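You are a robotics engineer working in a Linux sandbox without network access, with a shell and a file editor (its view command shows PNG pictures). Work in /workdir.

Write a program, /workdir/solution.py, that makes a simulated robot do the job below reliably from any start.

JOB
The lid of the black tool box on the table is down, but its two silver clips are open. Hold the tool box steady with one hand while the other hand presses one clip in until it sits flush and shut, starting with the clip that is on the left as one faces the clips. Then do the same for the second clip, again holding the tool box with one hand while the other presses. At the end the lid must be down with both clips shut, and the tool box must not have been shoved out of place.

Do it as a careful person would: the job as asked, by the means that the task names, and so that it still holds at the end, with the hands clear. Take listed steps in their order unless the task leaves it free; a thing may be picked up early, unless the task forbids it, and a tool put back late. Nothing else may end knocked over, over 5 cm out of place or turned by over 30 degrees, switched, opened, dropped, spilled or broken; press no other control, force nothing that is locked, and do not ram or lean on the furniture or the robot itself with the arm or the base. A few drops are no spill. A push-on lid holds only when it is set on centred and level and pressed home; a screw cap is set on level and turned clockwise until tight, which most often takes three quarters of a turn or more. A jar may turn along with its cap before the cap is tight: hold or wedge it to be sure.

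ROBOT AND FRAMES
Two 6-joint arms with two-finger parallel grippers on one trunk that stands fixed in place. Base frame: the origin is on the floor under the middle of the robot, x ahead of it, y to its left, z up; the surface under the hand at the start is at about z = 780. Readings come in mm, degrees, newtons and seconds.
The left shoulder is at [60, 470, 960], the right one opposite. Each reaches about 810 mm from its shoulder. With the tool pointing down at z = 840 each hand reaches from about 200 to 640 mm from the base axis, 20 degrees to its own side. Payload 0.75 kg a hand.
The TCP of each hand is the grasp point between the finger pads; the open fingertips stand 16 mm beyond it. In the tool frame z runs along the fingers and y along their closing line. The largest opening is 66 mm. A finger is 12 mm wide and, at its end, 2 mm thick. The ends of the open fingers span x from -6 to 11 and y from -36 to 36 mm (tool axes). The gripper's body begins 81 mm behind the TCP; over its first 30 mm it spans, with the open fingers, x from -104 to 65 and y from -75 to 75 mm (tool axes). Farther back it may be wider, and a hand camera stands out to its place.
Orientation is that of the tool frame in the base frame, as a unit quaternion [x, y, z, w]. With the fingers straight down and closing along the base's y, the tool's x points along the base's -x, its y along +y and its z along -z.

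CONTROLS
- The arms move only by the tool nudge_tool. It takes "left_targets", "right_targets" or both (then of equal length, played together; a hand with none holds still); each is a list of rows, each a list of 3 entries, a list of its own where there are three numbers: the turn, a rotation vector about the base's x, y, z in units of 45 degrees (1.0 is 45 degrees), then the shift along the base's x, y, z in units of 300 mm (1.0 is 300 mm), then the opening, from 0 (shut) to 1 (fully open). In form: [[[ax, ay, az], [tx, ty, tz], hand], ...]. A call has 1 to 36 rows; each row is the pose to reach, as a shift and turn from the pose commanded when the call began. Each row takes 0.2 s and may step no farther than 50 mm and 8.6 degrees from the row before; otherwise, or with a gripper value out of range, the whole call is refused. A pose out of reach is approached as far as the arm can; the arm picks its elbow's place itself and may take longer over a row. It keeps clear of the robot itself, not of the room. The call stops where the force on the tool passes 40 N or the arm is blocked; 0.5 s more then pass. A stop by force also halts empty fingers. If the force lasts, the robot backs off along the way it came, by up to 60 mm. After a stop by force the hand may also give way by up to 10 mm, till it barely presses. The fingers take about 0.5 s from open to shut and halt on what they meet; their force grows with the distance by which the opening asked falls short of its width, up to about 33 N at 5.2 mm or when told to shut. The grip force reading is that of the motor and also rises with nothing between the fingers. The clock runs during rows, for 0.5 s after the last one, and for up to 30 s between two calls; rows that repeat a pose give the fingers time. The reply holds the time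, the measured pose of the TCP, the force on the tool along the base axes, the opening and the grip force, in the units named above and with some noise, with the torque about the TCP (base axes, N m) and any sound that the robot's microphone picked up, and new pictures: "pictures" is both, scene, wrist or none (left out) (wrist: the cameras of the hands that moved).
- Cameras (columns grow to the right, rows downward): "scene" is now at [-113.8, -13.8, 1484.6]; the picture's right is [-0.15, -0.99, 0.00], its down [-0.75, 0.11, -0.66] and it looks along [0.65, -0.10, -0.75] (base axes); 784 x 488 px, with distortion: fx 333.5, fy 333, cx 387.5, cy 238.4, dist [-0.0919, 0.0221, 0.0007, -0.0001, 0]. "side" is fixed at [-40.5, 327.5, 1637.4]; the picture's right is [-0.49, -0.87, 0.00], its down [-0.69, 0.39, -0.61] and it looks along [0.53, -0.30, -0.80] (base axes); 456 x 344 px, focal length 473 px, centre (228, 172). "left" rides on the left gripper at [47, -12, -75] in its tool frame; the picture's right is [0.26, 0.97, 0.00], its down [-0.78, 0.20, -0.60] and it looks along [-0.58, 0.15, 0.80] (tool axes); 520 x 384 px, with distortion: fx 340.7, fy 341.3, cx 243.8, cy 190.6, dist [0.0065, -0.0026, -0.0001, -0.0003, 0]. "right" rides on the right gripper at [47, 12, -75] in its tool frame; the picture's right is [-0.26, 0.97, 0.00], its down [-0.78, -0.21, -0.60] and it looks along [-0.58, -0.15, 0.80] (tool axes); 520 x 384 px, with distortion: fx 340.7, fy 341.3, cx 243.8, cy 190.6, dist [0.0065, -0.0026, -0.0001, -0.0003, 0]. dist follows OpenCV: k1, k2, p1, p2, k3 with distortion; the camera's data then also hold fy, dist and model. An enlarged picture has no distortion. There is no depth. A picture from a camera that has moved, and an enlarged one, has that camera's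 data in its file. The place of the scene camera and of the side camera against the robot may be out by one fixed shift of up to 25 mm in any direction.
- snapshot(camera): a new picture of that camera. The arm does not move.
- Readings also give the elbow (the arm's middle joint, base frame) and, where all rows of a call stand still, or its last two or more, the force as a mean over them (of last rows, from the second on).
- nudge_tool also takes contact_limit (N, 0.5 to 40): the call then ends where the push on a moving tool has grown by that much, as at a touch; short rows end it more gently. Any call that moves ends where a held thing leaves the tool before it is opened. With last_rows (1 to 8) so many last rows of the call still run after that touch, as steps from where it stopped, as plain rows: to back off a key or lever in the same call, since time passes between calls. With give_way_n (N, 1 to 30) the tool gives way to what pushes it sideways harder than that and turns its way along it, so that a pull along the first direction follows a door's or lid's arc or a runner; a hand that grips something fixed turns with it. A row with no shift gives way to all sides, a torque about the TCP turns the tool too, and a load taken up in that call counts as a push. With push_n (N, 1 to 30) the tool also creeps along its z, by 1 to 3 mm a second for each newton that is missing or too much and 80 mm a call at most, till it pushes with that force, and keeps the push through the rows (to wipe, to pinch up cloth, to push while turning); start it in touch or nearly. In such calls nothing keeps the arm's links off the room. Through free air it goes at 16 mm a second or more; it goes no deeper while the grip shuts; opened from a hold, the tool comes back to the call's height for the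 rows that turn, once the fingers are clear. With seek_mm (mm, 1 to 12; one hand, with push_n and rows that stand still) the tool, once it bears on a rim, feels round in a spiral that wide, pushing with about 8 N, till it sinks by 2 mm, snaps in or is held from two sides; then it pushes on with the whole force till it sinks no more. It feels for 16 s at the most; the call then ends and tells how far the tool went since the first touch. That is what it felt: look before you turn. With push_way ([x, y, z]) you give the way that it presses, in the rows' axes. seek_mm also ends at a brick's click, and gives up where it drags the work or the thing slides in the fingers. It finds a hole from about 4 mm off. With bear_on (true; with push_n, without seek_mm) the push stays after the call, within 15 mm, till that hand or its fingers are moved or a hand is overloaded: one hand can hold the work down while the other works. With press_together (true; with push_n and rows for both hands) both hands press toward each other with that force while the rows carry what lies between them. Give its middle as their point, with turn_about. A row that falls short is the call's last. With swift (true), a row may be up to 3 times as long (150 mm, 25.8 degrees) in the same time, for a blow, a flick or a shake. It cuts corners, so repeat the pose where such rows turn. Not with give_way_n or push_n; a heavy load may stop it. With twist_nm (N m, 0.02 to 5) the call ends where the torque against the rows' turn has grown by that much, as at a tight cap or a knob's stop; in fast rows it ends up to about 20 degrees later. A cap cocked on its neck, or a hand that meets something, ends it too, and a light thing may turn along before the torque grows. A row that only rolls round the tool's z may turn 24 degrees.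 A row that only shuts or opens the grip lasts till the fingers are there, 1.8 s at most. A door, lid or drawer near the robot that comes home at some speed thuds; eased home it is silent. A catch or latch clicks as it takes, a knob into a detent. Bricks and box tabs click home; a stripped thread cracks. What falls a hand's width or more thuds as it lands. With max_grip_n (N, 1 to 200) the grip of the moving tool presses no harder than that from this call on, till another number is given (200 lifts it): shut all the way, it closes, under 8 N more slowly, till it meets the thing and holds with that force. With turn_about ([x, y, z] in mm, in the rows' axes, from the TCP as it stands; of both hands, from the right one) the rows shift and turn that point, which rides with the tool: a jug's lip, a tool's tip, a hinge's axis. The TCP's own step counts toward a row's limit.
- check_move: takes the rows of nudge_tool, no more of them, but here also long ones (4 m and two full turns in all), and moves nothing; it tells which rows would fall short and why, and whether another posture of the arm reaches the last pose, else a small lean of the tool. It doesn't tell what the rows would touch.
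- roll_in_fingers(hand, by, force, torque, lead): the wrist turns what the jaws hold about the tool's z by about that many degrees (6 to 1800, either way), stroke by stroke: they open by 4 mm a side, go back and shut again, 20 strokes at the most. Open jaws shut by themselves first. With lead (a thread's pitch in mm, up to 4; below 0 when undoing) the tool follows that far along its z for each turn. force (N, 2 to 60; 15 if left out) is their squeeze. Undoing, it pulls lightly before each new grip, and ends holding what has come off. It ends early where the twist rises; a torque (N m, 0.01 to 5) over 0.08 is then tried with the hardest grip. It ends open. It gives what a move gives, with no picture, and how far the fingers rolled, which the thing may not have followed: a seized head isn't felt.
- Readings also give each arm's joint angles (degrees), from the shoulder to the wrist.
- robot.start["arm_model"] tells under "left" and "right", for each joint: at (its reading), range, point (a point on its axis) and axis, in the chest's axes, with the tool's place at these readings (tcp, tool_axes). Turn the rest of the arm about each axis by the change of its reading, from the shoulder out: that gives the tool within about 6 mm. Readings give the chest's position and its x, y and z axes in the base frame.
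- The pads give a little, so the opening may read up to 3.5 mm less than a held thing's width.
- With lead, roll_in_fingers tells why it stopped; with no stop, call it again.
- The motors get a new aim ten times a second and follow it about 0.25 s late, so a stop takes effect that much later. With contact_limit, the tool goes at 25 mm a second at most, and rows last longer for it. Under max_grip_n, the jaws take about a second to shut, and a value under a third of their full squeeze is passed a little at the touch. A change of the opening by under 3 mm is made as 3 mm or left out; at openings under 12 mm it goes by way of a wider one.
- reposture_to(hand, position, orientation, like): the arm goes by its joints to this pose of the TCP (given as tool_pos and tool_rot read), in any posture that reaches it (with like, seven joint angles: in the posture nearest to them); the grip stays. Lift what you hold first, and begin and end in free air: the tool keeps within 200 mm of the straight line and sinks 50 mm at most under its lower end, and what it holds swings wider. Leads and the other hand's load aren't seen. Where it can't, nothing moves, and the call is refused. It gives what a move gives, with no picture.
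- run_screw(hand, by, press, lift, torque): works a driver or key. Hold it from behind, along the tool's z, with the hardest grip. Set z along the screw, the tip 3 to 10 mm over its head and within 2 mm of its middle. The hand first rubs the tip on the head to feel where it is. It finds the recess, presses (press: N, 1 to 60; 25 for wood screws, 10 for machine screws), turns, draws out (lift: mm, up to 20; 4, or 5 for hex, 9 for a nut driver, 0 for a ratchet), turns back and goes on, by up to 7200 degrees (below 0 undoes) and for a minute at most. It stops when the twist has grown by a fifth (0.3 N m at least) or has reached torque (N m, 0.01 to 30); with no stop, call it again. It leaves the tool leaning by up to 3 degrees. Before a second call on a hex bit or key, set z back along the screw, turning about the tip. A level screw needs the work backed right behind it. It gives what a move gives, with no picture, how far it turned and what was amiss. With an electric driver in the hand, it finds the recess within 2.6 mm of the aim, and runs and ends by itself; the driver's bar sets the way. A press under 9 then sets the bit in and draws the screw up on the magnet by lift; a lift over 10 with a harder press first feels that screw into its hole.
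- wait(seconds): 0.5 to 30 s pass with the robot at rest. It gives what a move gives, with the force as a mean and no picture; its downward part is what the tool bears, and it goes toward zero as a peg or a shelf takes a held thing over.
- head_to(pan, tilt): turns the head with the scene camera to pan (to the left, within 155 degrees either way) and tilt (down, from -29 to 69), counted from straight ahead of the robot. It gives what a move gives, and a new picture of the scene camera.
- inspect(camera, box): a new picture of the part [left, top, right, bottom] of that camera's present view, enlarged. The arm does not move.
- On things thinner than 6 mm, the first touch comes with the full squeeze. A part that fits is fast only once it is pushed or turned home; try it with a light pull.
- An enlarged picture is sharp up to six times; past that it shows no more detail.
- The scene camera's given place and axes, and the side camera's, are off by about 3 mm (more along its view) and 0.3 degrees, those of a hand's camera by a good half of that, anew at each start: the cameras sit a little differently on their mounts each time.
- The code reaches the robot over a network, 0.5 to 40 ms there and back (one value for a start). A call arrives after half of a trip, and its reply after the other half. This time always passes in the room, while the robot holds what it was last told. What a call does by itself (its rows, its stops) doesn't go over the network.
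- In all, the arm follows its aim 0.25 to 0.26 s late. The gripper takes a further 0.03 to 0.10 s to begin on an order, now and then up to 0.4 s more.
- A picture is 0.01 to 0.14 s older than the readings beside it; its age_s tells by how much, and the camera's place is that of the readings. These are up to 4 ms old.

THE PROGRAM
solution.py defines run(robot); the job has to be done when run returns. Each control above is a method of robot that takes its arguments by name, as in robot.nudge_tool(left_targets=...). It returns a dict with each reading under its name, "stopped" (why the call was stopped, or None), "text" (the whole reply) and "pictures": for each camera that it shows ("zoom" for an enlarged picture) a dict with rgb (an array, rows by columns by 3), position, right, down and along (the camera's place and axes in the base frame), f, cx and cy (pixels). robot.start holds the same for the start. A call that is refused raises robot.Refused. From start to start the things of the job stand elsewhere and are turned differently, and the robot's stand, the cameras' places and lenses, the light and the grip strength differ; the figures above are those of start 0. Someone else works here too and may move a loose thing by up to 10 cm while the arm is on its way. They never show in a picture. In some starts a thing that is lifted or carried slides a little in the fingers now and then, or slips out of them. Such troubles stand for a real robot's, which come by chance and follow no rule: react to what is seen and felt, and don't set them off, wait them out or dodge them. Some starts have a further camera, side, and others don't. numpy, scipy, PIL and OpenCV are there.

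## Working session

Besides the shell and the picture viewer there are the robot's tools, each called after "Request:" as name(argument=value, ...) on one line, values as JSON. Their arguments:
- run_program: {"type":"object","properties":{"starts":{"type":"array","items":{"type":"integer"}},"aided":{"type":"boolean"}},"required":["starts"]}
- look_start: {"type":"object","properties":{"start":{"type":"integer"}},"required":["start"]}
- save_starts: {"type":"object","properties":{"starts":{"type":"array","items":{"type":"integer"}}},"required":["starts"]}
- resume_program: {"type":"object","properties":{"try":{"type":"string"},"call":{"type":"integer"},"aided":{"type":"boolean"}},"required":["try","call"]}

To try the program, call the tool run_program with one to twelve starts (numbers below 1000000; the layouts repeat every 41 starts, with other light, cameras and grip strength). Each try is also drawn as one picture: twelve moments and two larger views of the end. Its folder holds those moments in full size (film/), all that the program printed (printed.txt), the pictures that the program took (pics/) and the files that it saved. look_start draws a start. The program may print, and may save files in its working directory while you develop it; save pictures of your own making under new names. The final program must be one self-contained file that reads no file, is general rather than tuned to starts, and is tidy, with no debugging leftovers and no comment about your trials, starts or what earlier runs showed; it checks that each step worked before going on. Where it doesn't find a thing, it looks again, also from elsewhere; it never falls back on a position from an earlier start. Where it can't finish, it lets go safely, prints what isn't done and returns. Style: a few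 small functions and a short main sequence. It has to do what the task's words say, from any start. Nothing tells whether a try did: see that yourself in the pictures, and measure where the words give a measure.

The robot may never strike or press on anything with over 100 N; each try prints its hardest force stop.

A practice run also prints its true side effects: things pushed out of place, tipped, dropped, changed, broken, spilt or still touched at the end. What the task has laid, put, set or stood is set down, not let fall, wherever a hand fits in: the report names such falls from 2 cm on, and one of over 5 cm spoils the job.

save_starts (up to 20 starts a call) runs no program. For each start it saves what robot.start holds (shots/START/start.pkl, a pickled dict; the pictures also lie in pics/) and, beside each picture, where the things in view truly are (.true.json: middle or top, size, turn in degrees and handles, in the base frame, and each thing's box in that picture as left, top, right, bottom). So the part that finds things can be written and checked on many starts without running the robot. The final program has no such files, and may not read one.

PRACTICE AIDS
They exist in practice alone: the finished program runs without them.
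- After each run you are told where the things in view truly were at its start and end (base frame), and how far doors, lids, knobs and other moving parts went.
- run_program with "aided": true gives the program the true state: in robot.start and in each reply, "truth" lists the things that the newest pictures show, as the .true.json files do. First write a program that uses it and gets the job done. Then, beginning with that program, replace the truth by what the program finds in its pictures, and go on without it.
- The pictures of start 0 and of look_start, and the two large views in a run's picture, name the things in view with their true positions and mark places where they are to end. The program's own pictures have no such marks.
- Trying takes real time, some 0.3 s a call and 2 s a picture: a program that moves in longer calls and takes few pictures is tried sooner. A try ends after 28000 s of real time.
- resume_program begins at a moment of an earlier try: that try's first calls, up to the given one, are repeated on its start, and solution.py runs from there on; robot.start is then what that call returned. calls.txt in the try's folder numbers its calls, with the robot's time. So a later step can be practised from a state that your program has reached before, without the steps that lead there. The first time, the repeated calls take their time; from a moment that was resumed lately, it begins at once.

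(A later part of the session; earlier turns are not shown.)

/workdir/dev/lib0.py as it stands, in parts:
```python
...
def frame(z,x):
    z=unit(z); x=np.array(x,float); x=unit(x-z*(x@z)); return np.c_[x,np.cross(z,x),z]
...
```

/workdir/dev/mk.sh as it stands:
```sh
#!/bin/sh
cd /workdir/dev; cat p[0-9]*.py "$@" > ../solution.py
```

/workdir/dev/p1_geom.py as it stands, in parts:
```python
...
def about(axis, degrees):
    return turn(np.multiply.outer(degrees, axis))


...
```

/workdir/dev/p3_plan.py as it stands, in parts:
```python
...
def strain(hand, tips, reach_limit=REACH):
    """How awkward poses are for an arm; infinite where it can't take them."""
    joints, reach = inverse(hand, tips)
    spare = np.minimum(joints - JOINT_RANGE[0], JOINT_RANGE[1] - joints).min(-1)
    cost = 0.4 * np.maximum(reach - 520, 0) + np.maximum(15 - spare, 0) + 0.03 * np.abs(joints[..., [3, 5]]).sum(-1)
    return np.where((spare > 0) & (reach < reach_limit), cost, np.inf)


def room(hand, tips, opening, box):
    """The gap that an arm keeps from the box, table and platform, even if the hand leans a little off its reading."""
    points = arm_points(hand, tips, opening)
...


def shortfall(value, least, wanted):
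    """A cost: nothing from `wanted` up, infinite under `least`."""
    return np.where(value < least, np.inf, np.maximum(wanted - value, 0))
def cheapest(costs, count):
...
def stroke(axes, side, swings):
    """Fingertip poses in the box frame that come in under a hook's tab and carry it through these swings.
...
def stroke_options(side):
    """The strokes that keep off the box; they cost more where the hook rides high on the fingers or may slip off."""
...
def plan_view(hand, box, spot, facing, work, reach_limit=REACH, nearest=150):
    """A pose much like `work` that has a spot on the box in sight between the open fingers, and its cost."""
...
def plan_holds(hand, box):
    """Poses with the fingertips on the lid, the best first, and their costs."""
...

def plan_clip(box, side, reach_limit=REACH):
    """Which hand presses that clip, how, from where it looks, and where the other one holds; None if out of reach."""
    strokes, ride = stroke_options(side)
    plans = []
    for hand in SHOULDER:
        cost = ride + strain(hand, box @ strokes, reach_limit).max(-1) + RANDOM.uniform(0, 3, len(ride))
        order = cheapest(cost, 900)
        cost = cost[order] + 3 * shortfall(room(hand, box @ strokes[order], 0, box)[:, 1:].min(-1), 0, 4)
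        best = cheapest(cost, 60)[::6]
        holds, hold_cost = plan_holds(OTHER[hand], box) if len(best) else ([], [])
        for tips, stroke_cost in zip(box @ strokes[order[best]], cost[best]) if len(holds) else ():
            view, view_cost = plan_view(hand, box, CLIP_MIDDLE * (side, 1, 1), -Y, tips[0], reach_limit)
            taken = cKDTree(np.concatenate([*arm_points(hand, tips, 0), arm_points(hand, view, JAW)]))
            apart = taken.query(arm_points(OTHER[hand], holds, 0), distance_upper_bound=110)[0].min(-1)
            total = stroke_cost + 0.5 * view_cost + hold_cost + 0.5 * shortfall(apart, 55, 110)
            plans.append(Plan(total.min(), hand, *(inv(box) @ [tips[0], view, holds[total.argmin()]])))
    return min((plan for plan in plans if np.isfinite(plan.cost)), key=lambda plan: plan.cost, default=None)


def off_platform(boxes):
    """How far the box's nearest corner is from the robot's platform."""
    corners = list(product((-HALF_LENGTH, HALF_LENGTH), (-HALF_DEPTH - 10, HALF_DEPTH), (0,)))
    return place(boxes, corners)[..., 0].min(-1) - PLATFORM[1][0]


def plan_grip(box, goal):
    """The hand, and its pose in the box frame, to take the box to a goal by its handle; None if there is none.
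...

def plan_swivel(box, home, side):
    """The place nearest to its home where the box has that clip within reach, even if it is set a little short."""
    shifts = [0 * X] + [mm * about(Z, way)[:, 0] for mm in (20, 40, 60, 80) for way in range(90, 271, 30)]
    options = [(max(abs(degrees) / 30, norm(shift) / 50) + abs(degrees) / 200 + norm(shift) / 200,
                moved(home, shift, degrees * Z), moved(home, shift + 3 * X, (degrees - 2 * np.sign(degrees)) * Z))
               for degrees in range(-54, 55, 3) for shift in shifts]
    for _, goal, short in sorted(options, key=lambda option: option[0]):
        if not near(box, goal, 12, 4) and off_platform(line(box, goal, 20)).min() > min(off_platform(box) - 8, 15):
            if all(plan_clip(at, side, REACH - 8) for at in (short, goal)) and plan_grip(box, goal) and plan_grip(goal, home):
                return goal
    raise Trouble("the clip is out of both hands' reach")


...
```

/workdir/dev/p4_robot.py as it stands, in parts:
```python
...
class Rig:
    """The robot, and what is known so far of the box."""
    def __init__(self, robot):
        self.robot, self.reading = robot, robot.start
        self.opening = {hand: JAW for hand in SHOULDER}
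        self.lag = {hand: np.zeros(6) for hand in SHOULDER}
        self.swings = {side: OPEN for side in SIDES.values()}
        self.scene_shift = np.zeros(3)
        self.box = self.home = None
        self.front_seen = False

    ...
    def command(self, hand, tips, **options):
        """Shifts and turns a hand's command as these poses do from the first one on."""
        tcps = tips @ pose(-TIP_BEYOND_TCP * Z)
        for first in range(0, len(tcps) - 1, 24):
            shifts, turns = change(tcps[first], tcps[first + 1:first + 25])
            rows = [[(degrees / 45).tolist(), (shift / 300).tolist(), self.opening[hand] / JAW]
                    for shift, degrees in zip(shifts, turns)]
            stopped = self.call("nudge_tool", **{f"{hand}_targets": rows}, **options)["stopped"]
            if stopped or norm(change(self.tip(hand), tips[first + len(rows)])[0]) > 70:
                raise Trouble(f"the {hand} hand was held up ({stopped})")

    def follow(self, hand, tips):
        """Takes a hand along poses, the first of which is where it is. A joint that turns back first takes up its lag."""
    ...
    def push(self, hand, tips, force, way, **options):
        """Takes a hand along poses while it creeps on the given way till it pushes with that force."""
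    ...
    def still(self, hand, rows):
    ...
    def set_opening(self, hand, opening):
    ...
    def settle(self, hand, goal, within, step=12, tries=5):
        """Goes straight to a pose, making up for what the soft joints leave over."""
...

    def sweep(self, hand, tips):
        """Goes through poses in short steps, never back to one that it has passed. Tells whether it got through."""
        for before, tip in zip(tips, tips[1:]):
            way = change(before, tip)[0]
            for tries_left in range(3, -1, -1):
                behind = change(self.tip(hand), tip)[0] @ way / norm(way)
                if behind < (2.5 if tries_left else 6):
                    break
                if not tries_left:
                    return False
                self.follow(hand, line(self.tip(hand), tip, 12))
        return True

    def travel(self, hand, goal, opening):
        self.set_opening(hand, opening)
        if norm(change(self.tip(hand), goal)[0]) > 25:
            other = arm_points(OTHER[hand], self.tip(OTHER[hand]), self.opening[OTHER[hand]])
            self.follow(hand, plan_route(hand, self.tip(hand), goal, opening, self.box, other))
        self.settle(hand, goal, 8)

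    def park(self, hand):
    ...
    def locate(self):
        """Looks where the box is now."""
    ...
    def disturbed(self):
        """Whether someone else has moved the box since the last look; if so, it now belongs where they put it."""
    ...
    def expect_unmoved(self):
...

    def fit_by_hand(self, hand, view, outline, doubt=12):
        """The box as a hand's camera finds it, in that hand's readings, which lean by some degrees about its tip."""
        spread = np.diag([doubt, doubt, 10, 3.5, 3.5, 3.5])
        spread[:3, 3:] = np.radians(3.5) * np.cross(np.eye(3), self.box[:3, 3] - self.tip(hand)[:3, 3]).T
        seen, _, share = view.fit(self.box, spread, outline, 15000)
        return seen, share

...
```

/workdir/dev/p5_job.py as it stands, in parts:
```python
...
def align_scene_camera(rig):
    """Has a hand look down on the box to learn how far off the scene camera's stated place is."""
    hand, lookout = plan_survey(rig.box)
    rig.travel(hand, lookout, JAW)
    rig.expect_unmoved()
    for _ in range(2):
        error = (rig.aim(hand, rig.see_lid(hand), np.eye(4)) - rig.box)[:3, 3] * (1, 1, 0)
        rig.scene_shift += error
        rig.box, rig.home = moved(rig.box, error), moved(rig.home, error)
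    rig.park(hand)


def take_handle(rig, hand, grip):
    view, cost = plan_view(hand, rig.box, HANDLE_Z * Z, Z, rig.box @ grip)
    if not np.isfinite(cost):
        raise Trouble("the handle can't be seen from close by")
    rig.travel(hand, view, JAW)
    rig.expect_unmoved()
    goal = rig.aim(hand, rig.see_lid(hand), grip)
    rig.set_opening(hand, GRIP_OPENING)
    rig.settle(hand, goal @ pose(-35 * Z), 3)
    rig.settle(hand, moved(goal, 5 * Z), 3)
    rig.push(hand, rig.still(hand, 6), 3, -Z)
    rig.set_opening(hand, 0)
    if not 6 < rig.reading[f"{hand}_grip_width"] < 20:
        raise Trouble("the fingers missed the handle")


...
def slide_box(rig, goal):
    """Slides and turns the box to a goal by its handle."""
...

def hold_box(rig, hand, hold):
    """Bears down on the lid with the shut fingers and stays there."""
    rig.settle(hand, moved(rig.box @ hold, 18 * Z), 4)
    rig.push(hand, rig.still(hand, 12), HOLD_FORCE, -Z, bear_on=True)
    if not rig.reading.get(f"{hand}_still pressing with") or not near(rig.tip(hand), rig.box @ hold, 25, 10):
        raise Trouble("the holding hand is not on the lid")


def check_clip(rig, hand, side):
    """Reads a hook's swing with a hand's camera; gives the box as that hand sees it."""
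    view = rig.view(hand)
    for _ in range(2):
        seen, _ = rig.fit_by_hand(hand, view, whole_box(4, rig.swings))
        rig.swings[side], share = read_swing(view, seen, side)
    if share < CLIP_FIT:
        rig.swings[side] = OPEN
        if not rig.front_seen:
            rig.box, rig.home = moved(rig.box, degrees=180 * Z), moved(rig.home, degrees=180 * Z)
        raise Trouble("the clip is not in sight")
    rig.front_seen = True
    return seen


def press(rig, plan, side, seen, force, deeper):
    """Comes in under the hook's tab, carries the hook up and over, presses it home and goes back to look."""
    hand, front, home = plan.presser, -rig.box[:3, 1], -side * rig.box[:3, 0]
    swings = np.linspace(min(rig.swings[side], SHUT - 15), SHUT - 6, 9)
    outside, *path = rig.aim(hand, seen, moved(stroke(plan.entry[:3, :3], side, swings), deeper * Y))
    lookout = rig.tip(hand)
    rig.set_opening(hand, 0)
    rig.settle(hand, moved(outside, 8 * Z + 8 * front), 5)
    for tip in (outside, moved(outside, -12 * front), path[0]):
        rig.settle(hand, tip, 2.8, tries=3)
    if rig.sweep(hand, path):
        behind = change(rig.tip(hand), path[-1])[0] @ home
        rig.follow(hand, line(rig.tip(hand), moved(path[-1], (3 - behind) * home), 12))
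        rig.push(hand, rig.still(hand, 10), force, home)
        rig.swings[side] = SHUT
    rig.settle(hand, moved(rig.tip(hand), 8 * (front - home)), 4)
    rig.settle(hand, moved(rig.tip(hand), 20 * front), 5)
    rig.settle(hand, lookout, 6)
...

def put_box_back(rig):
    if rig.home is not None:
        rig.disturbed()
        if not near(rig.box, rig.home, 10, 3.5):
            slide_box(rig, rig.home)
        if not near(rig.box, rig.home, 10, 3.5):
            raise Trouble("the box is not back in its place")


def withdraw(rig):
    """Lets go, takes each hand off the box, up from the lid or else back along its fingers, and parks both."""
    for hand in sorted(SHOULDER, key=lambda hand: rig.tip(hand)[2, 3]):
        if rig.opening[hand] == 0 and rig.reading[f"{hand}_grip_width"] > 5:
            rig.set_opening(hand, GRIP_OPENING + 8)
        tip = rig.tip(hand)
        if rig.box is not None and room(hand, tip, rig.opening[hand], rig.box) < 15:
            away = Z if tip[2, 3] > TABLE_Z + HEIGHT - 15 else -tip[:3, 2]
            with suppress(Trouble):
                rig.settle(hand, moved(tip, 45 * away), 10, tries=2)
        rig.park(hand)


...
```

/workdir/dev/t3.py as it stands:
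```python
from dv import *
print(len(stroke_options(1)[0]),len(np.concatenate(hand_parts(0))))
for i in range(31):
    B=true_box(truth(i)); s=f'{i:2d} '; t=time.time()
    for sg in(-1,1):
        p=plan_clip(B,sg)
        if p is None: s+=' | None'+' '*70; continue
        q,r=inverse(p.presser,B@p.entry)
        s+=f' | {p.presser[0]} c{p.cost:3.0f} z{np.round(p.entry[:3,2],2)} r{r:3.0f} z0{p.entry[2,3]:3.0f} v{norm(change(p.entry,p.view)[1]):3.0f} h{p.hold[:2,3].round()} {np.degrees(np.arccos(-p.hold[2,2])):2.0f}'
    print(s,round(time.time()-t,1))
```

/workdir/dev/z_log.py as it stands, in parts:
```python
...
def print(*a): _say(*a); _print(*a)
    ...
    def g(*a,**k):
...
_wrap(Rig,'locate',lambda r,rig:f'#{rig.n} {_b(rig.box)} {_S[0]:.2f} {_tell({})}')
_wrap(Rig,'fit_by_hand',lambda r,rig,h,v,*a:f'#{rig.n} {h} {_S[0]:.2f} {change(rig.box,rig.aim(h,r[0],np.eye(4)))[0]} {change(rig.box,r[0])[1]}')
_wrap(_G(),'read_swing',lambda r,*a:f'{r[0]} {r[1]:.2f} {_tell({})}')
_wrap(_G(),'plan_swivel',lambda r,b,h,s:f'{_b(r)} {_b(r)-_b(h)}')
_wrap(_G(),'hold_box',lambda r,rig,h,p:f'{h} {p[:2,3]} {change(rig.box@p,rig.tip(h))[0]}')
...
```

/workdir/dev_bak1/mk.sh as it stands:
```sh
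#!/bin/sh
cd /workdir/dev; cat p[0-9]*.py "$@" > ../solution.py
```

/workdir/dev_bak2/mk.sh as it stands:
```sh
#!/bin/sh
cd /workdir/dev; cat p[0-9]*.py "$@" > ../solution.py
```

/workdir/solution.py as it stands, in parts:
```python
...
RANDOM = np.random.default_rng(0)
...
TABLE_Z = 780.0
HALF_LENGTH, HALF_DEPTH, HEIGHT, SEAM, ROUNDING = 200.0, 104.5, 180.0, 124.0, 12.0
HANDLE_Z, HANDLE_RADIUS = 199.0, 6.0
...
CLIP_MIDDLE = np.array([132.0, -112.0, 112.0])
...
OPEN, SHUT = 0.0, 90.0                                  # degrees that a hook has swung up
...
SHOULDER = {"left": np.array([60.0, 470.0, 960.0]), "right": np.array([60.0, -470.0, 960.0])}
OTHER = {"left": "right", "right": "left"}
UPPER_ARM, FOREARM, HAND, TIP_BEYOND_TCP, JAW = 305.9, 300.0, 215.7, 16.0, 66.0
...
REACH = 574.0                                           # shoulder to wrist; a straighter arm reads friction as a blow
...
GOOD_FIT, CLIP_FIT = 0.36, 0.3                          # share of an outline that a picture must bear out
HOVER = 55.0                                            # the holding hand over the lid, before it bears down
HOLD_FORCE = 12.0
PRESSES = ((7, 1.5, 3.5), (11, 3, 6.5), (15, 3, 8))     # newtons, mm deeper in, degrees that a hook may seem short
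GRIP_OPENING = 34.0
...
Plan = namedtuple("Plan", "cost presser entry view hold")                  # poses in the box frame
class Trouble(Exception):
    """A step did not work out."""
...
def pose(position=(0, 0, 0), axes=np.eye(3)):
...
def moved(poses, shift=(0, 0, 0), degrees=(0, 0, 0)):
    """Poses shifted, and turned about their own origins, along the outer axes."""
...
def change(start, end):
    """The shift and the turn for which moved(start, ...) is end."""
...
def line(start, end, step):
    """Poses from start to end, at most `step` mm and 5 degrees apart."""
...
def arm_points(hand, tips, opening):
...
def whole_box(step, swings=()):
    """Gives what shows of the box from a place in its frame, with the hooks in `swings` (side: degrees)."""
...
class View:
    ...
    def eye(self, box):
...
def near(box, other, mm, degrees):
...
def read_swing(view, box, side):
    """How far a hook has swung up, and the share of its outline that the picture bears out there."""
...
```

```bash
cd /workdir/dev; python - <<'E'
def sub(path,pairs):
    s=open(path).read()
    for a,b in pairs:
        assert s.count(a)==1,(path,a,s.count(a))
        s=s.replace(a,b)
    open(path,'w').write(s)
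s=open('p4_robot.py').read()
old_sweep=s[s.index("    def sweep("):s.index("    def travel(")]
old_tail=s[s.index("    def fit_by_hand("):]
sub('p4_robot.py',[
(old_sweep,'''    def sweep(self, hand, tips):
        """Goes through poses in short steps, never back to one that it has passed. Tells whether it got through."""
        in_vain = 0
        for before, tip in zip(tips, tips[1:]):
            way = change(before, tip)[0] / norm(change(before, tip)[0])
            while (behind := change(self.tip(hand), tip)[0] @ way) > 2.5:
                self.follow(hand, line(self.tip(hand), tip, 12))
                in_vain = in_vain + behind if change(self.tip(hand), tip)[0] @ way > behind - 1.5 else 0
                if in_vain > 12:
                    return False
        return True

'''),
(old_tail,'''    def box_for(self, hand):
        """Where the box is by that hand's readings."""
        return moved(self.box, self.offsets[hand])

    def fit_by_hand(self, hand, view, outline, doubt=12):
        """Fits the box in a hand's picture. That hand's readings lean by some degrees about its tip."""
        guess, spread = self.box_for(hand), np.diag([doubt, doubt, 10, 3.5, 3.5, 3.5])
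        spread[:3, 3:] = np.radians(3.5) * np.cross(np.eye(3), change(self.tip(hand), guess)[0]).T
        return view.fit(guess, spread, outline, 15000)

    def learn(self, hand, seen):
        """Notes how far a hand's readings are off, by where its camera has just seen the box."""
        tip = self.tip(hand)
        true = self.box @ inv(seen) @ tip
        self.offsets[hand], self.leans[hand] = change(true, tip)[0], pose(axes=true[:3, :3].T @ tip[:3, :3])

    def see_lid(self, hand):
        seen, _, share = self.fit_by_hand(hand, self.view(hand), lid_alone, 20)
        if share < GOOD_FIT:
            raise Trouble(f"the {hand} camera does not find the box")
        self.learn(hand, seen)

    def aim(self, hand, tips):
        """What a hand that has just seen the box must read to have these poses in the box frame."""
        return self.box_for(hand) @ tips @ self.leans[hand]
'''),
('''        self.swings = {side''','''        self.offsets = {hand: np.zeros(3) for hand in SHOULDER}
        self.leans = {hand: np.eye(4) for hand in SHOULDER}
        self.swings = {side'''),
('''            if stopped or norm(change(self.tip(hand), tips[first + len(rows)])[0]) > 70:
''','''            if stopped or norm(change(self.tip(hand), tips[first + len(rows)])[0]) > 70:
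                self.lag[hand] = np.zeros(6)
'''),
("goal, opening, self.box, other))","goal, opening, self.box_for(hand), other))"),
])
s=open('p3_plan.py').read()
old=s[s.index("def plan_clip("):s.index("def off_platform(")]
sub('p3_plan.py',[
(old,'''def plan_clip(box, side, offsets, reach_limit=REACH):
    """Which hand presses that clip, how, from where it looks, and where the other one holds; None if out of reach."""
    strokes, ride = stroke_options(side)
    plans = []
    for hand, holder in OTHER.items():
        here, there = moved(box, offsets[hand]), moved(box, offsets[holder])
        cost = ride + strain(hand, here @ strokes, reach_limit).max(-1) + RANDOM.uniform(0, 3, len(ride))
        order = cheapest(cost, 900)
        cost = cost[order] + 3 * shortfall(room(hand, here @ strokes[order], 0, here)[:, 1:].min(-1), 0, 4)
        best = cheapest(cost, 60)[::6]
        holds, hold_cost = plan_holds(holder, there) if len(best) else ([], [])
        for tips, stroke_cost in zip(here @ strokes[order[best]], cost[best]) if len(holds) else ():
            view, view_cost = plan_view(hand, here, CLIP_MIDDLE * (side, 1, 1), -Y, tips[0], reach_limit)
            taken = cKDTree(np.concatenate([*arm_points(hand, tips, 0), arm_points(hand, view, JAW)]) - offsets[hand])
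            apart = taken.query(arm_points(holder, holds, 0) - offsets[holder], distance_upper_bound=110)[0].min(-1)
            total = stroke_cost + 0.5 * view_cost + hold_cost + 0.5 * shortfall(apart, 55, 110)
            plans.append(Plan(total.min(), hand, *inv(here) @ [tips[0], view], inv(there) @ holds[total.argmin()]))
    return min((plan for plan in plans if np.isfinite(plan.cost)), key=lambda plan: plan.cost, default=None)


'''),
("def plan_swivel(box, home, side):","def plan_swivel(box, home, side, offsets):"),
('''            if all(plan_clip(at, side, REACH - 8) for at in (short, goal)) and plan_grip(box, goal) and plan_grip(goal, home):
                return goal''','''            in_reach = all(plan_clip(at, side, offsets, REACH - 8) for at in (short, goal))
            if in_reach and plan_grip(box, goal) and plan_grip(goal, home):
                return goal'''),
])
s=open('p5_job.py').read()
sub('p5_job.py',[
(s[s.index("    for _ in range(2):\n        error"):s.index("    rig.park(hand)\n\n\ndef take_handle")],'''    for _ in range(2):
        rig.see_lid(hand)
    error = rig.offsets[hand] * (0.75, 0.75, 0)         # the rest is likelier the hand's
    rig.scene_shift += error
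    rig.box, rig.home, rig.offsets[hand] = moved(rig.box, error), moved(rig.home, error), np.zeros(3)
'''),
('''    view, cost = plan_view(hand, rig.box, HANDLE_Z * Z, Z, rig.box @ grip)''','''    view, cost = plan_view(hand, rig.box_for(hand), HANDLE_Z * Z, Z, rig.box @ grip)'''),
('''    goal = rig.aim(hand, rig.see_lid(hand), grip)
''','''    rig.see_lid(hand)
    goal = rig.aim(hand, grip)
'''),
(s[s.index("def hold_box("):s.index("def put_box_back(")],'''def hold_box(rig, hand, hold):
    """Bears down on the lid with the shut fingers and stays there."""
    spot = rig.box_for(hand) @ hold
    rig.travel(hand, moved(spot, HOVER * Z), 0)
    rig.expect_unmoved()
    rig.settle(hand, moved(spot, 18 * Z), 4)
    rig.push(hand, rig.still(hand, 12), HOLD_FORCE, -Z, bear_on=True)
    if not rig.reading.get(f"{hand}_still pressing with") or not near(rig.tip(hand), spot, 30, 10):
        raise Trouble("the holding hand is not on the lid")
    rig.expect_unmoved()


def check_clip(rig, hand, side):
    """Reads a hook's swing with a hand's camera."""
    view = rig.view(hand)

    def fit(swing):
        return rig.fit_by_hand(hand, view, whole_box(4, {**rig.swings, side: swing}))

    seen = max(fit(OPEN), fit(SHUT), key=lambda found: found[1])[0]
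    seen = fit(read_swing(view, seen, side)[0])[0]
    swing, share = read_swing(view, seen, side)
    if share < CLIP_FIT:
        if not rig.front_seen:
            rig.box, rig.home = moved(rig.box, degrees=180 * Z), moved(rig.home, degrees=180 * Z)
        raise Trouble("the clip is not in sight")
    rig.swings[side], rig.front_seen = swing, True
    rig.learn(hand, seen)


def look_at_clip(rig, plan, side):
    """Brings the pressing hand before the clip, and once more where its readings prove to be well off."""
    hand = plan.presser
    rig.travel(hand, rig.box_for(hand) @ plan.view, JAW)
    rig.expect_unmoved()
    check_clip(rig, hand, side)
    if not near(rig.tip(hand), rig.aim(hand, plan.view), 20, 8):
        rig.settle(hand, rig.aim(hand, plan.view), 6)
        check_clip(rig, hand, side)


def press(rig, plan, side, force, deeper):
    """Comes in under the hook's tab, carries the hook up and over, presses it home and goes back to look."""
    hand, front, home = plan.presser, -rig.box[:3, 1], -side * rig.box[:3, 0]
    swings = np.linspace(min(rig.swings[side], SHUT - 15), SHUT - 6, 9)
    outside, *path = rig.aim(hand, moved(stroke(plan.entry[:3, :3], side, swings), deeper * Y))
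    lookout = rig.tip(hand)
    rig.set_opening(hand, 0)
    rig.settle(hand, moved(outside, 8 * Z + 8 * front), 5)
    for tip in (outside, moved(outside, -12 * front), path[0]):
        rig.settle(hand, tip, 2.8, tries=3)
    with suppress(Trouble):                             # the next look tells how far the hook has gone
        if rig.sweep(hand, path):
            behind = change(rig.tip(hand), path[-1])[0] @ home
            rig.follow(hand, line(rig.tip(hand), moved(path[-1], (3 - behind) * home), 12))
            rig.push(hand, rig.still(hand, 10), force, home)
    rig.settle(hand, moved(rig.tip(hand), 8 * (front - home)), 4)
    rig.settle(hand, moved(rig.tip(hand), 20 * front), 5)
    rig.settle(hand, lookout, 6)
    rig.set_opening(hand, JAW)
    check_clip(rig, hand, side)


def bring_in_reach(rig, side):
    """Gives a plan for that clip; where no hand can get at it, the box is turned first."""
    def plan():
        return plan_clip(rig.box, side, rig.offsets) or plan_clip(rig.box, side, rig.offsets)

    rig.disturbed()
    if not (found := plan()):
        slide_box(rig, plan_swivel(rig.box, rig.home, side, rig.offsets))
        if not (found := plan()):
            raise Trouble("the clip is out of reach")
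    return found


def shut_clip(rig, side):
    plan = bring_in_reach(rig, side)
    hold_box(rig, OTHER[plan.presser], plan.hold)
    look_at_clip(rig, plan, side)
    for force, deeper, doubt in PRESSES:
        if rig.swings[side] < SHUT - 1:
            press(rig, plan, side, force, deeper)
        if rig.swings[side] > SHUT - doubt:
            withdraw(rig)
            return rig.locate()
    raise Trouble("the clip does not go home")


'''),
(s[s.index("        if rig.opening[hand] == 0 and"):s.index("            with suppress(Trouble):\n                rig.settle(hand, moved(tip, 45")],'''        tip = rig.tip(hand)
        over_lid = tip[2, 3] - rig.offsets[hand][2] > TABLE_Z + HEIGHT - 25
        if over_lid and rig.opening[hand] == 0 and rig.reading[f"{hand}_grip_width"] > 5:
            rig.set_opening(hand, GRIP_OPENING + 8)
        if rig.box is not None and room(hand, tip, rig.opening[hand], rig.box_for(hand)) < 15:
            away = Z if over_lid else -tip[:3, 2]
'''),
])
sub('z_log.py',[
("{change(rig.box,rig.aim(h,r[0],np.eye(4)))[0]}","{change(rig.box@inv(r[0])@rig.tip(h),rig.tip(h))[0]}"),
("lambda r,b,h,s:","lambda r,b,h,*s:"),
])
E
cat > sm.py <<'E'
import sys,re,glob
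for run in sys.argv[1:]:
    print('==',run); L=open(f'/workdir/runs/{run}/full.txt').read().split('\n'); out=[]; surveyed=0
    for i,l in enumerate(L):
        if l.startswith('fit_by'):
            nxt=[x for x in L[i+1:i+3] if x.startswith('fit_by')]
            if nxt and nxt[0].split()[1]==l.split()[1]: continue
            t=re.sub(r'\s+',' ',l[7:]); 
            if L[i+1].startswith('read_s'):
                w=L[i+1].split(); m=re.findall(r'-?[\d.]+',L[i+1]); t+=f' SW {w[1]} {w[2]} true {90-float(m[-3]):.0f},{90-float(m[-2]):.0f}' if len(m)>5 else f' SW {w[1]} {w[2]}'
            surveyed+=1
            if surveyed>1: out.append(t)
        elif l.startswith('locate'):
            m=[float(x) for x in re.findall(r'-?[\d.]+',l)]
            if surveyed==2 and len(m)>7: out[-1]+=f' resid {m[1]-m[5]:.0f} {m[2]-m[6]:.0f} {m[3]-m[7]:.1f} sh {m[4]}'; surveyed+=1
        elif l and not l.startswith(('read_s','hold_b','Both')): out.append(re.sub(r'\s+',' ',l)[:110])
    print('\n'.join(out))
E
./mk.sh z_log.py; python -m pyflakes ../solution.py 2>&1 | head; sed -i 's/plan_clip(B,sg)/plan_clip(B,sg,{h:0*X for h in SHOULDER})/' t3.py; python t3.py | cut -c1-170 | head -12
```

```text
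python3.13: No module named pyflakes
780 348
 0  | l c 71 z[-0.3  0.8 -0.5] r543 z0 45 v  1 h[50. 52.] 30 | l c 44 z[-0.1  0.9 -0.5] r305 z0 49 v  6 h[50. 52.] 30 3.0
 1  | r c 40 z[ 0.2  0.8 -0.5] r480 z0 53 v  0 h[-150.   52.] 15 | r c 40 z[-0.4  0.8 -0.4] r364 z0 54 v  0 h[-150.  -52.] 15 4.6
 2  | l c 45 z[-0.2  0.9 -0.4] r518 z0 51 v  1 h[150.  52.]  0 | l c 36 z[-0.1  0.9 -0.5] r289 z0 51 v  3 h[150.  52.]  0 3.1
 3  | None                                                                       | None                                                                       0.0
 4  | l c 50 z[ 0.5  0.8 -0.4] r298 z0 52 v  0 h[150. -52.] 30 | r c 51 z[-0.3  0.8 -0.5] r522 z0 52 v  9 h[-50. -52.] 30 4.2
 5  | l c 43 z[-0.2  0.9 -0.3] r513 z0 57 v  0 h[150.  52.]  0 | l c 31 z[ 0.   0.9 -0.5] r330 z0 49 v  5 h[150.  52.]  0 3.0
 6  | r c 41 z[ 0.   0.9 -0.5] r372 z0 49 v  4 h[ 0. 52.] 30 | r c 98 z[ 0.5  0.6 -0.6] r555 z0 39 v 13 h[ 0. 52.] 30 1.9
 7  | r c 49 z[-0.1  0.9 -0.5] r259 z0 52 v  3 h[-150.   52.] 30 | r c 47 z[ 0.1  0.9 -0.3] r476 z0 59 v  1 h[-150.   52.] 30 2.8
 8  | None                                                                       | None                                                                       0.0
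 9  | None                                                                       | None                                                                       0.0
10  | r c 29 z[ 0.4  0.8 -0.4] r501 z0 55 v  0 h[ 0. 52.]  0 | None                                                                       1.7
```

Request:
run_program(starts=[21,62,57,53,47,45,42,50,52,55,68,71], aided=true)

```text
start 21: the program ran to its end; ended at 330 s after 199 calls; force stops 0; side effects: none; picture: runs/023_start21/film.png
truly, at the start (base frame, mm): tool box middle [435.0, -105.0, 842.0], turned -160.0 degrees; left tool box hook middle [520.0, 48.0, 870.0], turned to 90.0 degrees (shut 0.0, open 90.0); right tool box hook middle [272.0, -42.0, 870.0], turned to 90.0 degrees (shut 0.0, open 90.0); tool box lid middle [433.0, -100.0, 946.0], turned to -0.0 degrees (shut 0.0, open 105.0)
truly, at the end (base frame, mm): tool box middle [432.0, -107.0, 842.0], turned -159.0 degrees; left tool box hook middle [502.0, 43.0, 900.0], turned to 0.5 degrees (shut 0.0, open 90.0); right tool box hook middle [280.0, -41.0, 900.0], turned to 0.2 degrees (shut 0.0, open 90.0); tool box lid middle [430.0, -102.0, 946.0], turned to -0.0 degrees (shut 0.0, open 105.0)
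truly, parts that move: left tool box hook turns from 0 (shut) to 90 (open) degrees: 90 at the start, -0 to 90 on the way, 0.5 at the end; right tool box hook turns from 0 (shut) to 90 (open) degrees: 90 at the start, -0 to 90 on the way, 0.2 at the end; tool box lid turns from 0 (shut) to 105 (open) degrees: -0 at the start, -0 to -0 on the way, -0 at the end
Both clips are shut and the box is in its place.

start 62: the program ran to its end; ended at 335 s after 205 calls; force stops 0; side effects: none; picture: runs/023_start62/film.png
truly, at the start (base frame, mm): tool box middle [435.0, -105.0, 842.0], turned -160.0 degrees; left tool box hook middle [520.0, 48.0, 870.0], turned to 90.0 degrees (shut 0.0, open 90.0); right tool box hook middle [272.0, -42.0, 870.0], turned to 90.0 degrees (shut 0.0, open 90.0); tool box lid middle [433.0, -100.0, 946.0], turned to -0.0 degrees (shut 0.0, open 105.0)
truly, at the end (base frame, mm): tool box middle [434.0, -108.0, 842.0], turned -160.0 degrees; left tool box hook middle [505.0, 41.0, 900.0], turned to 0.6 degrees (shut 0.0, open 90.0); right tool box hook middle [283.0, -41.0, 900.0], turned to 0.2 degrees (shut 0.0, open 90.0); tool box lid middle [432.0, -103.0, 946.0], turned to -0.0 degrees (shut 0.0, open 105.0)
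truly, parts that move: left tool box hook turns from 0 (shut) to 90 (open) degrees: 90 at the start, -0 to 90 on the way, 0.6 at the end; right tool box hook turns from 0 (shut) to 90 (open) degrees: 90 at the start, -0 to 90 on the way, 0.2 at the end; tool box lid turns from 0 (shut) to 105 (open) degrees: -0 at the start, -0 to -0 on the way, -0 at the end
Both clips are shut and the box is in its place.

start 57: the program ran to its end; ended at 198 s after 103 calls; force stops 0; side effects: none; picture: runs/023_start57/film.png
truly, at the start (base frame, mm): tool box middle [446.0, 37.0, 842.0], turned -31.0 degrees; left tool box hook middle [274.0, 5.0, 870.0], turned to 90.0 degrees (shut 0.0, open 90.0); right tool box hook middle [501.0, -129.0, 870.0], turned to 90.0 degrees (shut 0.0, open 90.0); tool box lid middle [443.0, 32.0, 946.0], turned to -0.0 degrees (shut 0.0, open 105.0)
truly, at the end (base frame, mm): tool box middle [446.0, 36.0, 842.0], turned -31.0 degrees; left tool box hook middle [286.0, -3.0, 900.0], turned to 0.3 degrees (shut 0.0, open 90.0); right tool box hook middle [490.0, -123.0, 900.0], turned to 0.1 degrees (shut 0.0, open 90.0)
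truly, parts that move: left tool box hook turns from 0 (shut) to 90 (open) degrees: 90 at the start, -0 to 90 on the way, 0.3 at the end; right tool box hook turns from 0 (shut) to 90 (open) degrees: 90 at the start, -0 to 90 on the way, 0.1 at the end; tool box lid turns from 0 (shut) to 105 (open) degrees: -0 at the start, -0 to -0 on the way, -0 at the end
Both clips are shut and the box is in its place.

start 53: the program ran to its end; ended at 216 s after 115 calls; force stops 0; side effects: none; picture: runs/023_start53/film.png
truly, at the start (base frame, mm): tool box middle [463.0, -33.0, 842.0], turned -137.0 degrees; left tool box hook middle [482.0, 141.0, 870.0], turned to 90.0 degrees (shut 0.0, open 90.0); right tool box hook middle [288.0, -38.0, 870.0], turned to 90.0 degrees (shut 0.0, open 90.0); tool box lid middle [460.0, -29.0, 946.0], turned to -0.0 degrees (shut 0.0, open 105.0)
truly, at the end (base frame, mm): tool box middle [464.0, -32.0, 842.0], turned -137.0 degrees; left tool box hook middle [473.0, 133.0, 900.0], turned to 0.4 degrees (shut 0.0, open 90.0); right tool box hook middle [299.0, -28.0, 900.0], turned to 0.1 degrees (shut 0.0, open 90.0)
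truly, parts that move: left tool box hook turns from 0 (shut) to 90 (open) degrees: 90 at the start, -0 to 90 on the way, 0.4 at the end; right tool box hook turns from 0 (shut) to 90 (open) degrees: 90 at the start, -0 to 90 on the way, 0.1 at the end; tool box lid turns from 0 (shut) to 105 (open) degrees: -0 at the start, -0 to -0 on the way, -0 at the end
Both clips are shut and the box is in its place.

start 47: the program ran to its end; ended at 211 s after 111 calls; force stops 0; side effects: none; picture: runs/023_start47/film.png
truly, at the start (base frame, mm): tool box middle [440.0, 1.0, 842.0], turned 18.0 degrees; left tool box hook middle [350.0, -149.0, 870.0], turned to 90.0 degrees (shut 0.0, open 90.0); right tool box hook middle [601.0, -67.0, 870.0], turned to 90.0 degrees (shut 0.0, open 90.0); tool box lid middle [442.0, -4.0, 946.0], turned to -0.0 degrees (shut 0.0, open 105.0)
truly, at the end (base frame, mm): tool box middle [441.0, 1.0, 842.0], turned 18.0 degrees; left tool box hook middle [364.0, -146.0, 900.0], turned to 0.4 degrees (shut 0.0, open 90.0); right tool box hook middle [589.0, -72.0, 900.0], turned to 0.1 degrees (shut 0.0, open 90.0)
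truly, parts that move: left tool box hook turns from 0 (shut) to 90 (open) degrees: 90 at the start, -0 to 90 on the way, 0.4 at the end; right tool box hook turns from 0 (shut) to 90 (open) degrees: 90 at the start, -0 to 90 on the way, 0.1 at the end; tool box lid turns from 0 (shut) to 105 (open) degrees: -0 at the start, -0 to -0 on the way, -0 at the end; swing handle turns from 0 (shut) to 50 (open) degrees: 38 at the start, 38 to 38 on the way, 38 at the end
Both clips are shut and the box is in its place.

start 45: the program ran to its end; ended at 237 s after 119 calls; force stops 0; side effects: none; picture: runs/023_start45/film.png
truly, at the start (base frame, mm): tool box middle [536.0, 83.0, 842.0], turned -115.0 degrees; left tool box hook middle [488.0, 252.0, 870.0], turned to 90.0 degrees (shut 0.0, open 90.0); right tool box hook middle [376.0, 13.0, 870.0], turned to 90.0 degrees (shut 0.0, open 90.0); tool box lid middle [531.0, 86.0, 946.0], turned to -0.0 degrees (shut 0.0, open 105.0)
truly, at the end (base frame, mm): tool box middle [537.0, 83.0, 842.0], turned -115.0 degrees; left tool box hook middle [483.0, 240.0, 900.0], turned to 0.4 degrees (shut 0.0, open 90.0); right tool box hook middle [383.0, 25.0, 900.0], turned to 0.1 degrees (shut 0.0, open 90.0)
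truly, parts that move: left tool box hook turns from 0 (shut) to 90 (open) degrees: 90 at the start, -0 to 90 on the way, 0.4 at the end; right tool box hook turns from 0 (shut) to 90 (open) degrees: 90 at the start, -0 to 90 on the way, 0.1 at the end; tool box lid turns from 0 (shut) to 105 (open) degrees: -0 at the start, -0 to -0 on the way, -0 at the end
Both clips are shut and the box is in its place.

start 42: the program ran to its end; ended at 210 s after 110 calls; force stops 0; side effects: none; picture: runs/023_start42/film.png
truly, at the start (base frame, mm): tool box middle [525.0, 36.0, 842.0], turned -55.0 degrees; left tool box hook middle [355.0, 78.0, 870.0], turned to 90.0 degrees (shut 0.0, open 90.0); right tool box hook middle [506.0, -138.0, 870.0], turned to 90.0 degrees (shut 0.0, open 90.0); tool box lid middle [521.0, 33.0, 946.0], turned to -0.0 degrees (shut 0.0, open 105.0)
truly, at the end (base frame, mm): tool box middle [523.0, 33.0, 842.0], turned -56.0 degrees; left tool box hook middle [362.0, 67.0, 900.0], turned to 0.3 degrees (shut 0.0, open 90.0); right tool box hook middle [494.0, -129.0, 900.0], turned to 0.1 degrees (shut 0.0, open 90.0)
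truly, parts that move: left tool box hook turns from 0 (shut) to 90 (open) degrees: 90 at the start, -0 to 90 on the way, 0.3 at the end; right tool box hook turns from 0 (shut) to 90 (open) degrees: 90 at the start, -0 to 90 on the way, 0.1 at the end; tool box lid turns from 0 (shut) to 105 (open) degrees: -0 at the start, -0 to -0 on the way, -0 at the end
Both clips are shut and the box is in its place.

start 50: the program ran to its end; ended at 423 s after 284 calls; force stops 0; side effects: none; picture: runs/023_start50/film.png
truly, at the start (base frame, mm): tool box middle [493.0, -120.0, 842.0], turned 114.0 degrees; left tool box hook middle [651.0, -195.0, 870.0], turned to 90.0 degrees (shut 0.0, open 90.0); right tool box hook middle [545.0, 47.0, 870.0], turned to 90.0 degrees (shut 0.0, open 90.0); tool box lid middle [498.0, -118.0, 946.0], turned to -0.0 degrees (shut 0.0, open 105.0)
truly, at the end (base frame, mm): tool box middle [494.0, -122.0, 842.0], turned 113.0 degrees; left tool box hook middle [646.0, -186.0, 900.0], turned to 0.6 degrees (shut 0.0, open 90.0); right tool box hook middle [554.0, 32.0, 900.0], turned to 0.2 degrees (shut 0.0, open 90.0)
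truly, parts that move: left tool box hook turns from 0 (shut) to 90 (open) degrees: 90 at the start, -0 to 90 on the way, 0.6 at the end; right tool box hook turns from 0 (shut) to 90 (open) degrees: 90 at the start, -0 to 90 on the way, 0.2 at the end; tool box lid turns from 0 (shut) to 105 (open) degrees: -0 at the start, -0 to -0 on the way, -0 at the end
Both clips are shut and the box is in its place.

start 52: the program ran to its end; ended at 362 s after 215 calls; force stops 0; side effects: none; picture: runs/023_start52/film.png
truly, at the start (base frame, mm): tool box middle [389.0, 10.0, 842.0], turned 69.0 degrees; left tool box hook middle [450.0, -154.0, 870.0], turned to 90.0 degrees (shut 0.0, open 90.0); right tool box hook middle [543.0, 93.0, 870.0], turned to 90.0 degrees (shut 0.0, open 90.0); tool box lid middle [394.0, 8.0, 946.0], turned to -0.0 degrees (shut 0.0, open 105.0)
truly, at the end (base frame, mm): tool box middle [390.0, 12.0, 842.0], turned 69.0 degrees; left tool box hook middle [455.0, -140.0, 900.0], turned to 0.6 degrees (shut 0.0, open 90.0); right tool box hook middle [541.0, 81.0, 900.0], turned to 0.2 degrees (shut 0.0, open 90.0)
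truly, parts that move: left tool box hook turns from 0 (shut) to 90 (open) degrees: 90 at the start, -0 to 90 on the way, 0.6 at the end; right tool box hook turns from 0 (shut) to 90 (open) degrees: 90 at the start, -0 to 90 on the way, 0.2 at the end; tool box lid turns from 0 (shut) to 105 (open) degrees: -0 at the start, -0 to -0 on the way, -0 at the end
Both clips are shut and the box is in its place.

start 55: the program ran to its end; ended at 399 s after 252 calls; force stops 0; side effects: none; picture: runs/023_start55/film.png
truly, at the start (base frame, mm): tool box middle [461.0, 31.0, 842.0], turned 71.0 degrees; left tool box hook middle [526.0, -131.0, 870.0], turned to 90.0 degrees (shut 0.0, open 90.0); right tool box hook middle [613.0, 118.0, 870.0], turned to 90.0 degrees (shut 0.0, open 90.0); tool box lid middle [466.0, 29.0, 946.0], turned to -0.0 degrees (shut 0.0, open 105.0)
truly, at the end (base frame, mm): tool box middle [469.0, 32.0, 842.0], turned 71.0 degrees; left tool box hook middle [540.0, -118.0, 900.0], turned to 0.6 degrees (shut 0.0, open 90.0); right tool box hook middle [616.0, 107.0, 900.0], turned to 0.2 degrees (shut 0.0, open 90.0)
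truly, parts that move: left tool box hook turns from 0 (shut) to 90 (open) degrees: 90 at the start, -0 to 90 on the way, 0.6 at the end; right tool box hook turns from 0 (shut) to 90 (open) degrees: 90 at the start, -0 to 90 on the way, 0.2 at the end; tool box lid turns from 0 (shut) to 105 (open) degrees: -0 at the start, -0 to -0 on the way, -0 at the end
Both clips are shut and the box is in its place.

start 68: the program ran to its end; ended at 372 s after 234 calls; force stops 0; side effects: none; picture: runs/023_start68/film.png
truly, at the start (base frame, mm): tool box middle [414.0, -5.0, 842.0], turned 71.0 degrees; left tool box hook middle [480.0, -167.0, 870.0], turned to 90.0 degrees (shut 0.0, open 90.0); right tool box hook middle [565.0, 83.0, 870.0], turned to 90.0 degrees (shut 0.0, open 90.0); tool box lid middle [419.0, -7.0, 946.0], turned to -0.0 degrees (shut 0.0, open 105.0)
truly, at the end (base frame, mm): tool box middle [415.0, -4.0, 842.0], turned 70.0 degrees; left tool box hook middle [483.0, -155.0, 900.0], turned to 0.7 degrees (shut 0.0, open 90.0); right tool box hook middle [564.0, 68.0, 900.0], turned to 0.3 degrees (shut 0.0, open 90.0)
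truly, parts that move: left tool box hook turns from 0 (shut) to 90 (open) degrees: 90 at the start, -0 to 90 on the way, 0.7 at the end; right tool box hook turns from 0 (shut) to 90 (open) degrees: 90 at the start, -0 to 90 on the way, 0.3 at the end; tool box lid turns from 0 (shut) to 105 (open) degrees: -0 at the start, -0 to -0 on the way, -0 at the end; swing handle turns from 0 (shut) to 50 (open) degrees: 38 at the start, 38 to 38 on the way, 38 at the end
Both clips are shut and the box is in its place.

start 71: the program ran to its end; ended at 347 s after 216 calls; force stops 1, the hardest at 40 N; side effects: none; picture: runs/023_start71/film.png
truly, at the start (base frame, mm): tool box middle [455.0, 50.0, 842.0], turned 144.0 degrees; left tool box hook middle [629.0, 65.0, 870.0], turned to 90.0 degrees (shut 0.0, open 90.0); right tool box hook middle [416.0, 221.0, 870.0], turned to 90.0 degrees (shut 0.0, open 90.0); tool box lid middle [458.0, 54.0, 946.0], turned to -0.0 degrees (shut 0.0, open 105.0)
truly, at the end (base frame, mm): tool box middle [457.0, 50.0, 842.0], turned 144.0 degrees; left tool box hook middle [620.0, 74.0, 900.0], turned to 0.4 degrees (shut 0.0, open 90.0); right tool box hook middle [428.0, 212.0, 900.0], turned to 0.2 degrees (shut 0.0, open 90.0)
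truly, parts that move: left tool box hook turns from 0 (shut) to 90 (open) degrees: 90 at the start, -0 to 90 on the way, 0.4 at the end; right tool box hook turns from 0 (shut) to 90 (open) degrees: 90 at the start, -0 to 90 on the way, 0.2 at the end; tool box lid turns from 0 (shut) to 105 (open) degrees: -0 at the start, -0 to -0 on the way, -0 at the end
  STOP 107 stopped in row 2 (left hand): the force on the tool passed its limit at 40 N (the readings are from after the stop); the
Both clips are shut and the box is in its place.
```

```bash
cd /workdir/dev; python sm.py 023_start21 023_start62 023_start71 023_start50| cut -c1-120; grep -c sweep ../runs/023_*/full.txt | tr '\n' ' '; grep  "sweep.*False" ../runs/023_*/full.txt
```

```text
== 023_start21
#15 right 0.60 [-1.9 17.8 2.6] [ 3.8 2. -1.4] resid -7 1 -0.4 sh 0.65
#31 left 0.63 [-24.8 -14. -23.9] [ 5.6 -2.7 -4.9] SW 0.0 0.70 true 0,0
#33 left 0.61 [-26.1 -10.3 -22.6] [ 5.4 -3.6 -4.7] SW 0.0 0.63 true 0,0
sweep #52 False [-2. -2.2 -1.9]
#59 left 0.55 [-27.8 -9.3 -23.1] [ 5.1 -3.4 -4.1] SW 90.0 0.55 true 90,0
press left c27 z[ 1.8 9. -4.1] x[ 5.7 -4.3 -7. ] r472
plan_s [ 429.3 -104.5 -169.1] [ 0. 0. -9.]
#75 right 0.67 [ 2.7 -1.8 -0.3] [ 2.9 2.5 -1.9]
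take_h right [-6.8 0. -7.3] [ 8. 0.1 -5.2] 9.9
#116 left 0.60 [-24.7 1.3 -20.2] [ 3. -4.6 -5.6] SW 0.0 0.65 true 90,0
sweep #134 True [0. 0.8 0.7]
#142 left 0.55 [-26.6 1. -20.1] [ 2.8 -5.8 -2.1] SW 90.0 0.56 true 90,90
press left c46 z[ 4. 7.7 -5. ] x[ 3.9 -6.4 -6.6] r382
#157 right 0.71 [-6.2 0.3 1.9] [ 3.4 2.1 -2.2]
take_h right [-5.9 0. -8.1] [-0.9 0.5 -1.8] 9.9
== 023_start62
#13 right 0.61 [-22.6 10.3 2.3] [ 3.6 2. -2.1] resid -1 4 0.0 sh 0.66
#28 left 0.66 [-25.8 -16.5 -22.9] [ 6.3 -2.6 -6.5] SW 0.0 0.65 true 0,0
#31 left 0.54 [-25.5 -13.5 -23.4] [ 4.7 -4. -5.1] SW 0.0 0.59 true 0,0
sweep #49 True [-1.3 0.3 -0.5]
#57 left 0.48 [-29.8 -16.4 -23.1] [ 4.5 -3.9 -2.4] SW 91.5 0.51 true 90,0
press left c27 z[ 1.8 9. -4.1] x[ 5.7 -4.3 -7. ] r473
plan_s [ 434.6 -101.5 -168.8] [ 0. 0. -9.]
#72 right 0.75 [-9.7 -5.5 -0.5] [ 3.5 2.4 -2.6]
take_h right [-6.8 0. -7.3] [-4. -5.9 -0.5] 10.0
#122 left 0.51 [-31.1 -1.9 -19.9] [ 3.2 -4.7 -4.9] SW 0.0 0.54 true 90,0
#124 left 0.54 [-28.4 -0.4 -19.7] [ 3.9 -5.3 -4.4] SW 0.0 0.52 true 90,0
sweep #141 True [-1.1 0.5 0.5]
#149 left 0.50 [-29.5 -1.1 -21. ] [ 2.5 -5.5 -2. ] SW 91.5 0.49 true 90,90
press left c46 z[ 4. 7.7 -5. ] x[ 3.9 -6.4 -6.6] r385
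#165 right 0.67 [-7.2 -0.9 2.8] [ 3.6 2.2 -2.8]
take_h right [-5.9 0. -8.1] [-1. -2.1 -1.2] 9.9
== 023_start71
#14 left 0.66 [13.9 5.7 -0.7] [ 1.9 -2.2 0.4] resid 0 6 0.0 sh 0.63
plan_s [445.8 73.7 158.9] [-10. 17.3 15. ]
#21 left 0.69 [ 1.1 -3.2 1.9] [ 2. -2.6 -0.8]
take_h left [-6.8 -1. -7.2] [ 0.2 -9.9 5. ] 10.7
#87 left 0.60 [-12.1 -15.4 -12.5] [ 3.2 0.8 -3.7] SW 0.0 0.62 true 0,0
 STOP 107 stopped in row 2 (left hand): the force on the tool passed its limit at 40 N (the readings are from 
#112 left 0.56 [-12.5 -19.4 -14.2] [ 2.5 0.6 -3.2] SW 90.0 0.63 true 90,0
press left c103 z[-4.6 6.6 -5.9] x[5.4 7.4 4. ] r554
#132 left 0.50 [-14.7 -20.8 -19.6] [ 6.3 -1.1 -2.4] SW 0.0 0.63 true 90,0
sweep #151 True [ 0.2 -0.1 -1.7]
#160 left 0.53 [ -8.4 -14.4 -10.5] [ 3. -0.7 -2.3] SW 90.0 0.60 true 90,90
press left c53 z[-1. 8.6 -5. ] x[8.3 3.5 4.3] r353
#176 left 0.72 [-2.7 -7.1 2.9] [ 1.6 -2.8 -0.8]
take_h left [-6.8 0. -7.3] [ -0.7 -11.2 5.1] 9.9
== 023_start50
#14 right 0.63 [ 13.1 -14.8 0.9] [-0.6 0. 1.3] resid -2 2 -0.4 sh 0.69
plan_s [ 432.2 -118.3 68.7] [-60. 0. -45.]
#22 right 0.73 [ 3.3 -2. 1.5] [ 1. -1. 1.2]
take_h right [ 6.8 0. -7.3] [ 2.7 -1.6 -2.8] 9.7
#93 right 0.47 [ 5.5 1.5 -0.6] [ 1.2 -0.3 0.8] SW 0.0 0.56 true 0,0
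sweep #109 True [-0.4 -1.3 1.2]
#117 right 0.41 [7. 0.4 1.8] [ 0.9 -1.5 0.9] SW 91.5 0.42 true 90,0
press right c91 z[ 4.9 7.1 -5. ] x[-7.5 0.5 -6.6] r562
plan_s [ 482.2 -101. 125.7] [-10. 17.3 12. ]
#131 right 0.73 [ 1.6 -1.4 -3.7] [-0.5 -1.8 0.9]
take_h right [ 5.9 -2.2 -7.8] [ 5.6 0.6 -1.3] 11.2
#211 left 0.58 [12. 2.8 8.1] [-0.2 1.4 2.2] SW 0.0 0.62 true 90,0
sweep #231 True [ 1. -0. 0.3]
#239 left 0.57 [15.5 3.9 8.1] [-0.6 1.5 1.8] SW 90.0 0.64 true 90,90
press left c67 z[-5.4 6. -5.9] x[1.7 7.7 6.2] r545
#254 right 0.71 [ 1.6 -1.1 2.7] [-0.1 -2.4 0. ]
take_h right [ 6.8 -2. -7. ] [ 5.9 -0.2 0.1] 11.2
../runs/023_start21/full.txt:2 ../runs/023_start42/full.txt:2 ../runs/023_start45/full.txt:2 ../runs/023_start47/full.txt:2 ../runs/023_start50/full.txt:2 ../runs/023_start52/full.txt:2 ../runs/023_start53/full.txt:2 ../runs/023_start55/full.txt:2 ../runs/023_start57/full.txt:2 ../runs/023_start62/full.txt:2 ../runs/023_start68/full.txt:2 ../runs/023_start71/full.txt:1 ../runs/023_start21/full.txt:sweep #52 False [-2.  -2.2 -1.9]
../runs/023_start53/full.txt:sweep #99 False [ 3.3 -1.6 -7. ]
```

```bash
cd /workdir/dev; cat > z_fake.py <<'E'

_bring=bring_in_reach; _dist=Rig.disturbed; _arm=[False]; _cnt=[0]
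def bring_in_reach(rig,side):
    _cnt[0]+=1; _arm[0]=_cnt[0] in (1,3)
    return _bring(rig,side)
def _d(rig):
    r=_dist(rig)
    if _arm[0]:
        _arm[0]=False; g=np.random.default_rng(int(rig.box[0,3]*7)); s=100*about(Z,g.uniform(0,360))[:,0]; a=g.uniform(-20,20)
        new=moved(rig.box,s,a*Z); rig.home=new@inv(rig.box)@rig.home; rig.box=new; print('FAKE',s,round(a))
    return r
Rig.disturbed=_d
E
./mk.sh z_log.py z_fake.py
```

```text
(no output)
```

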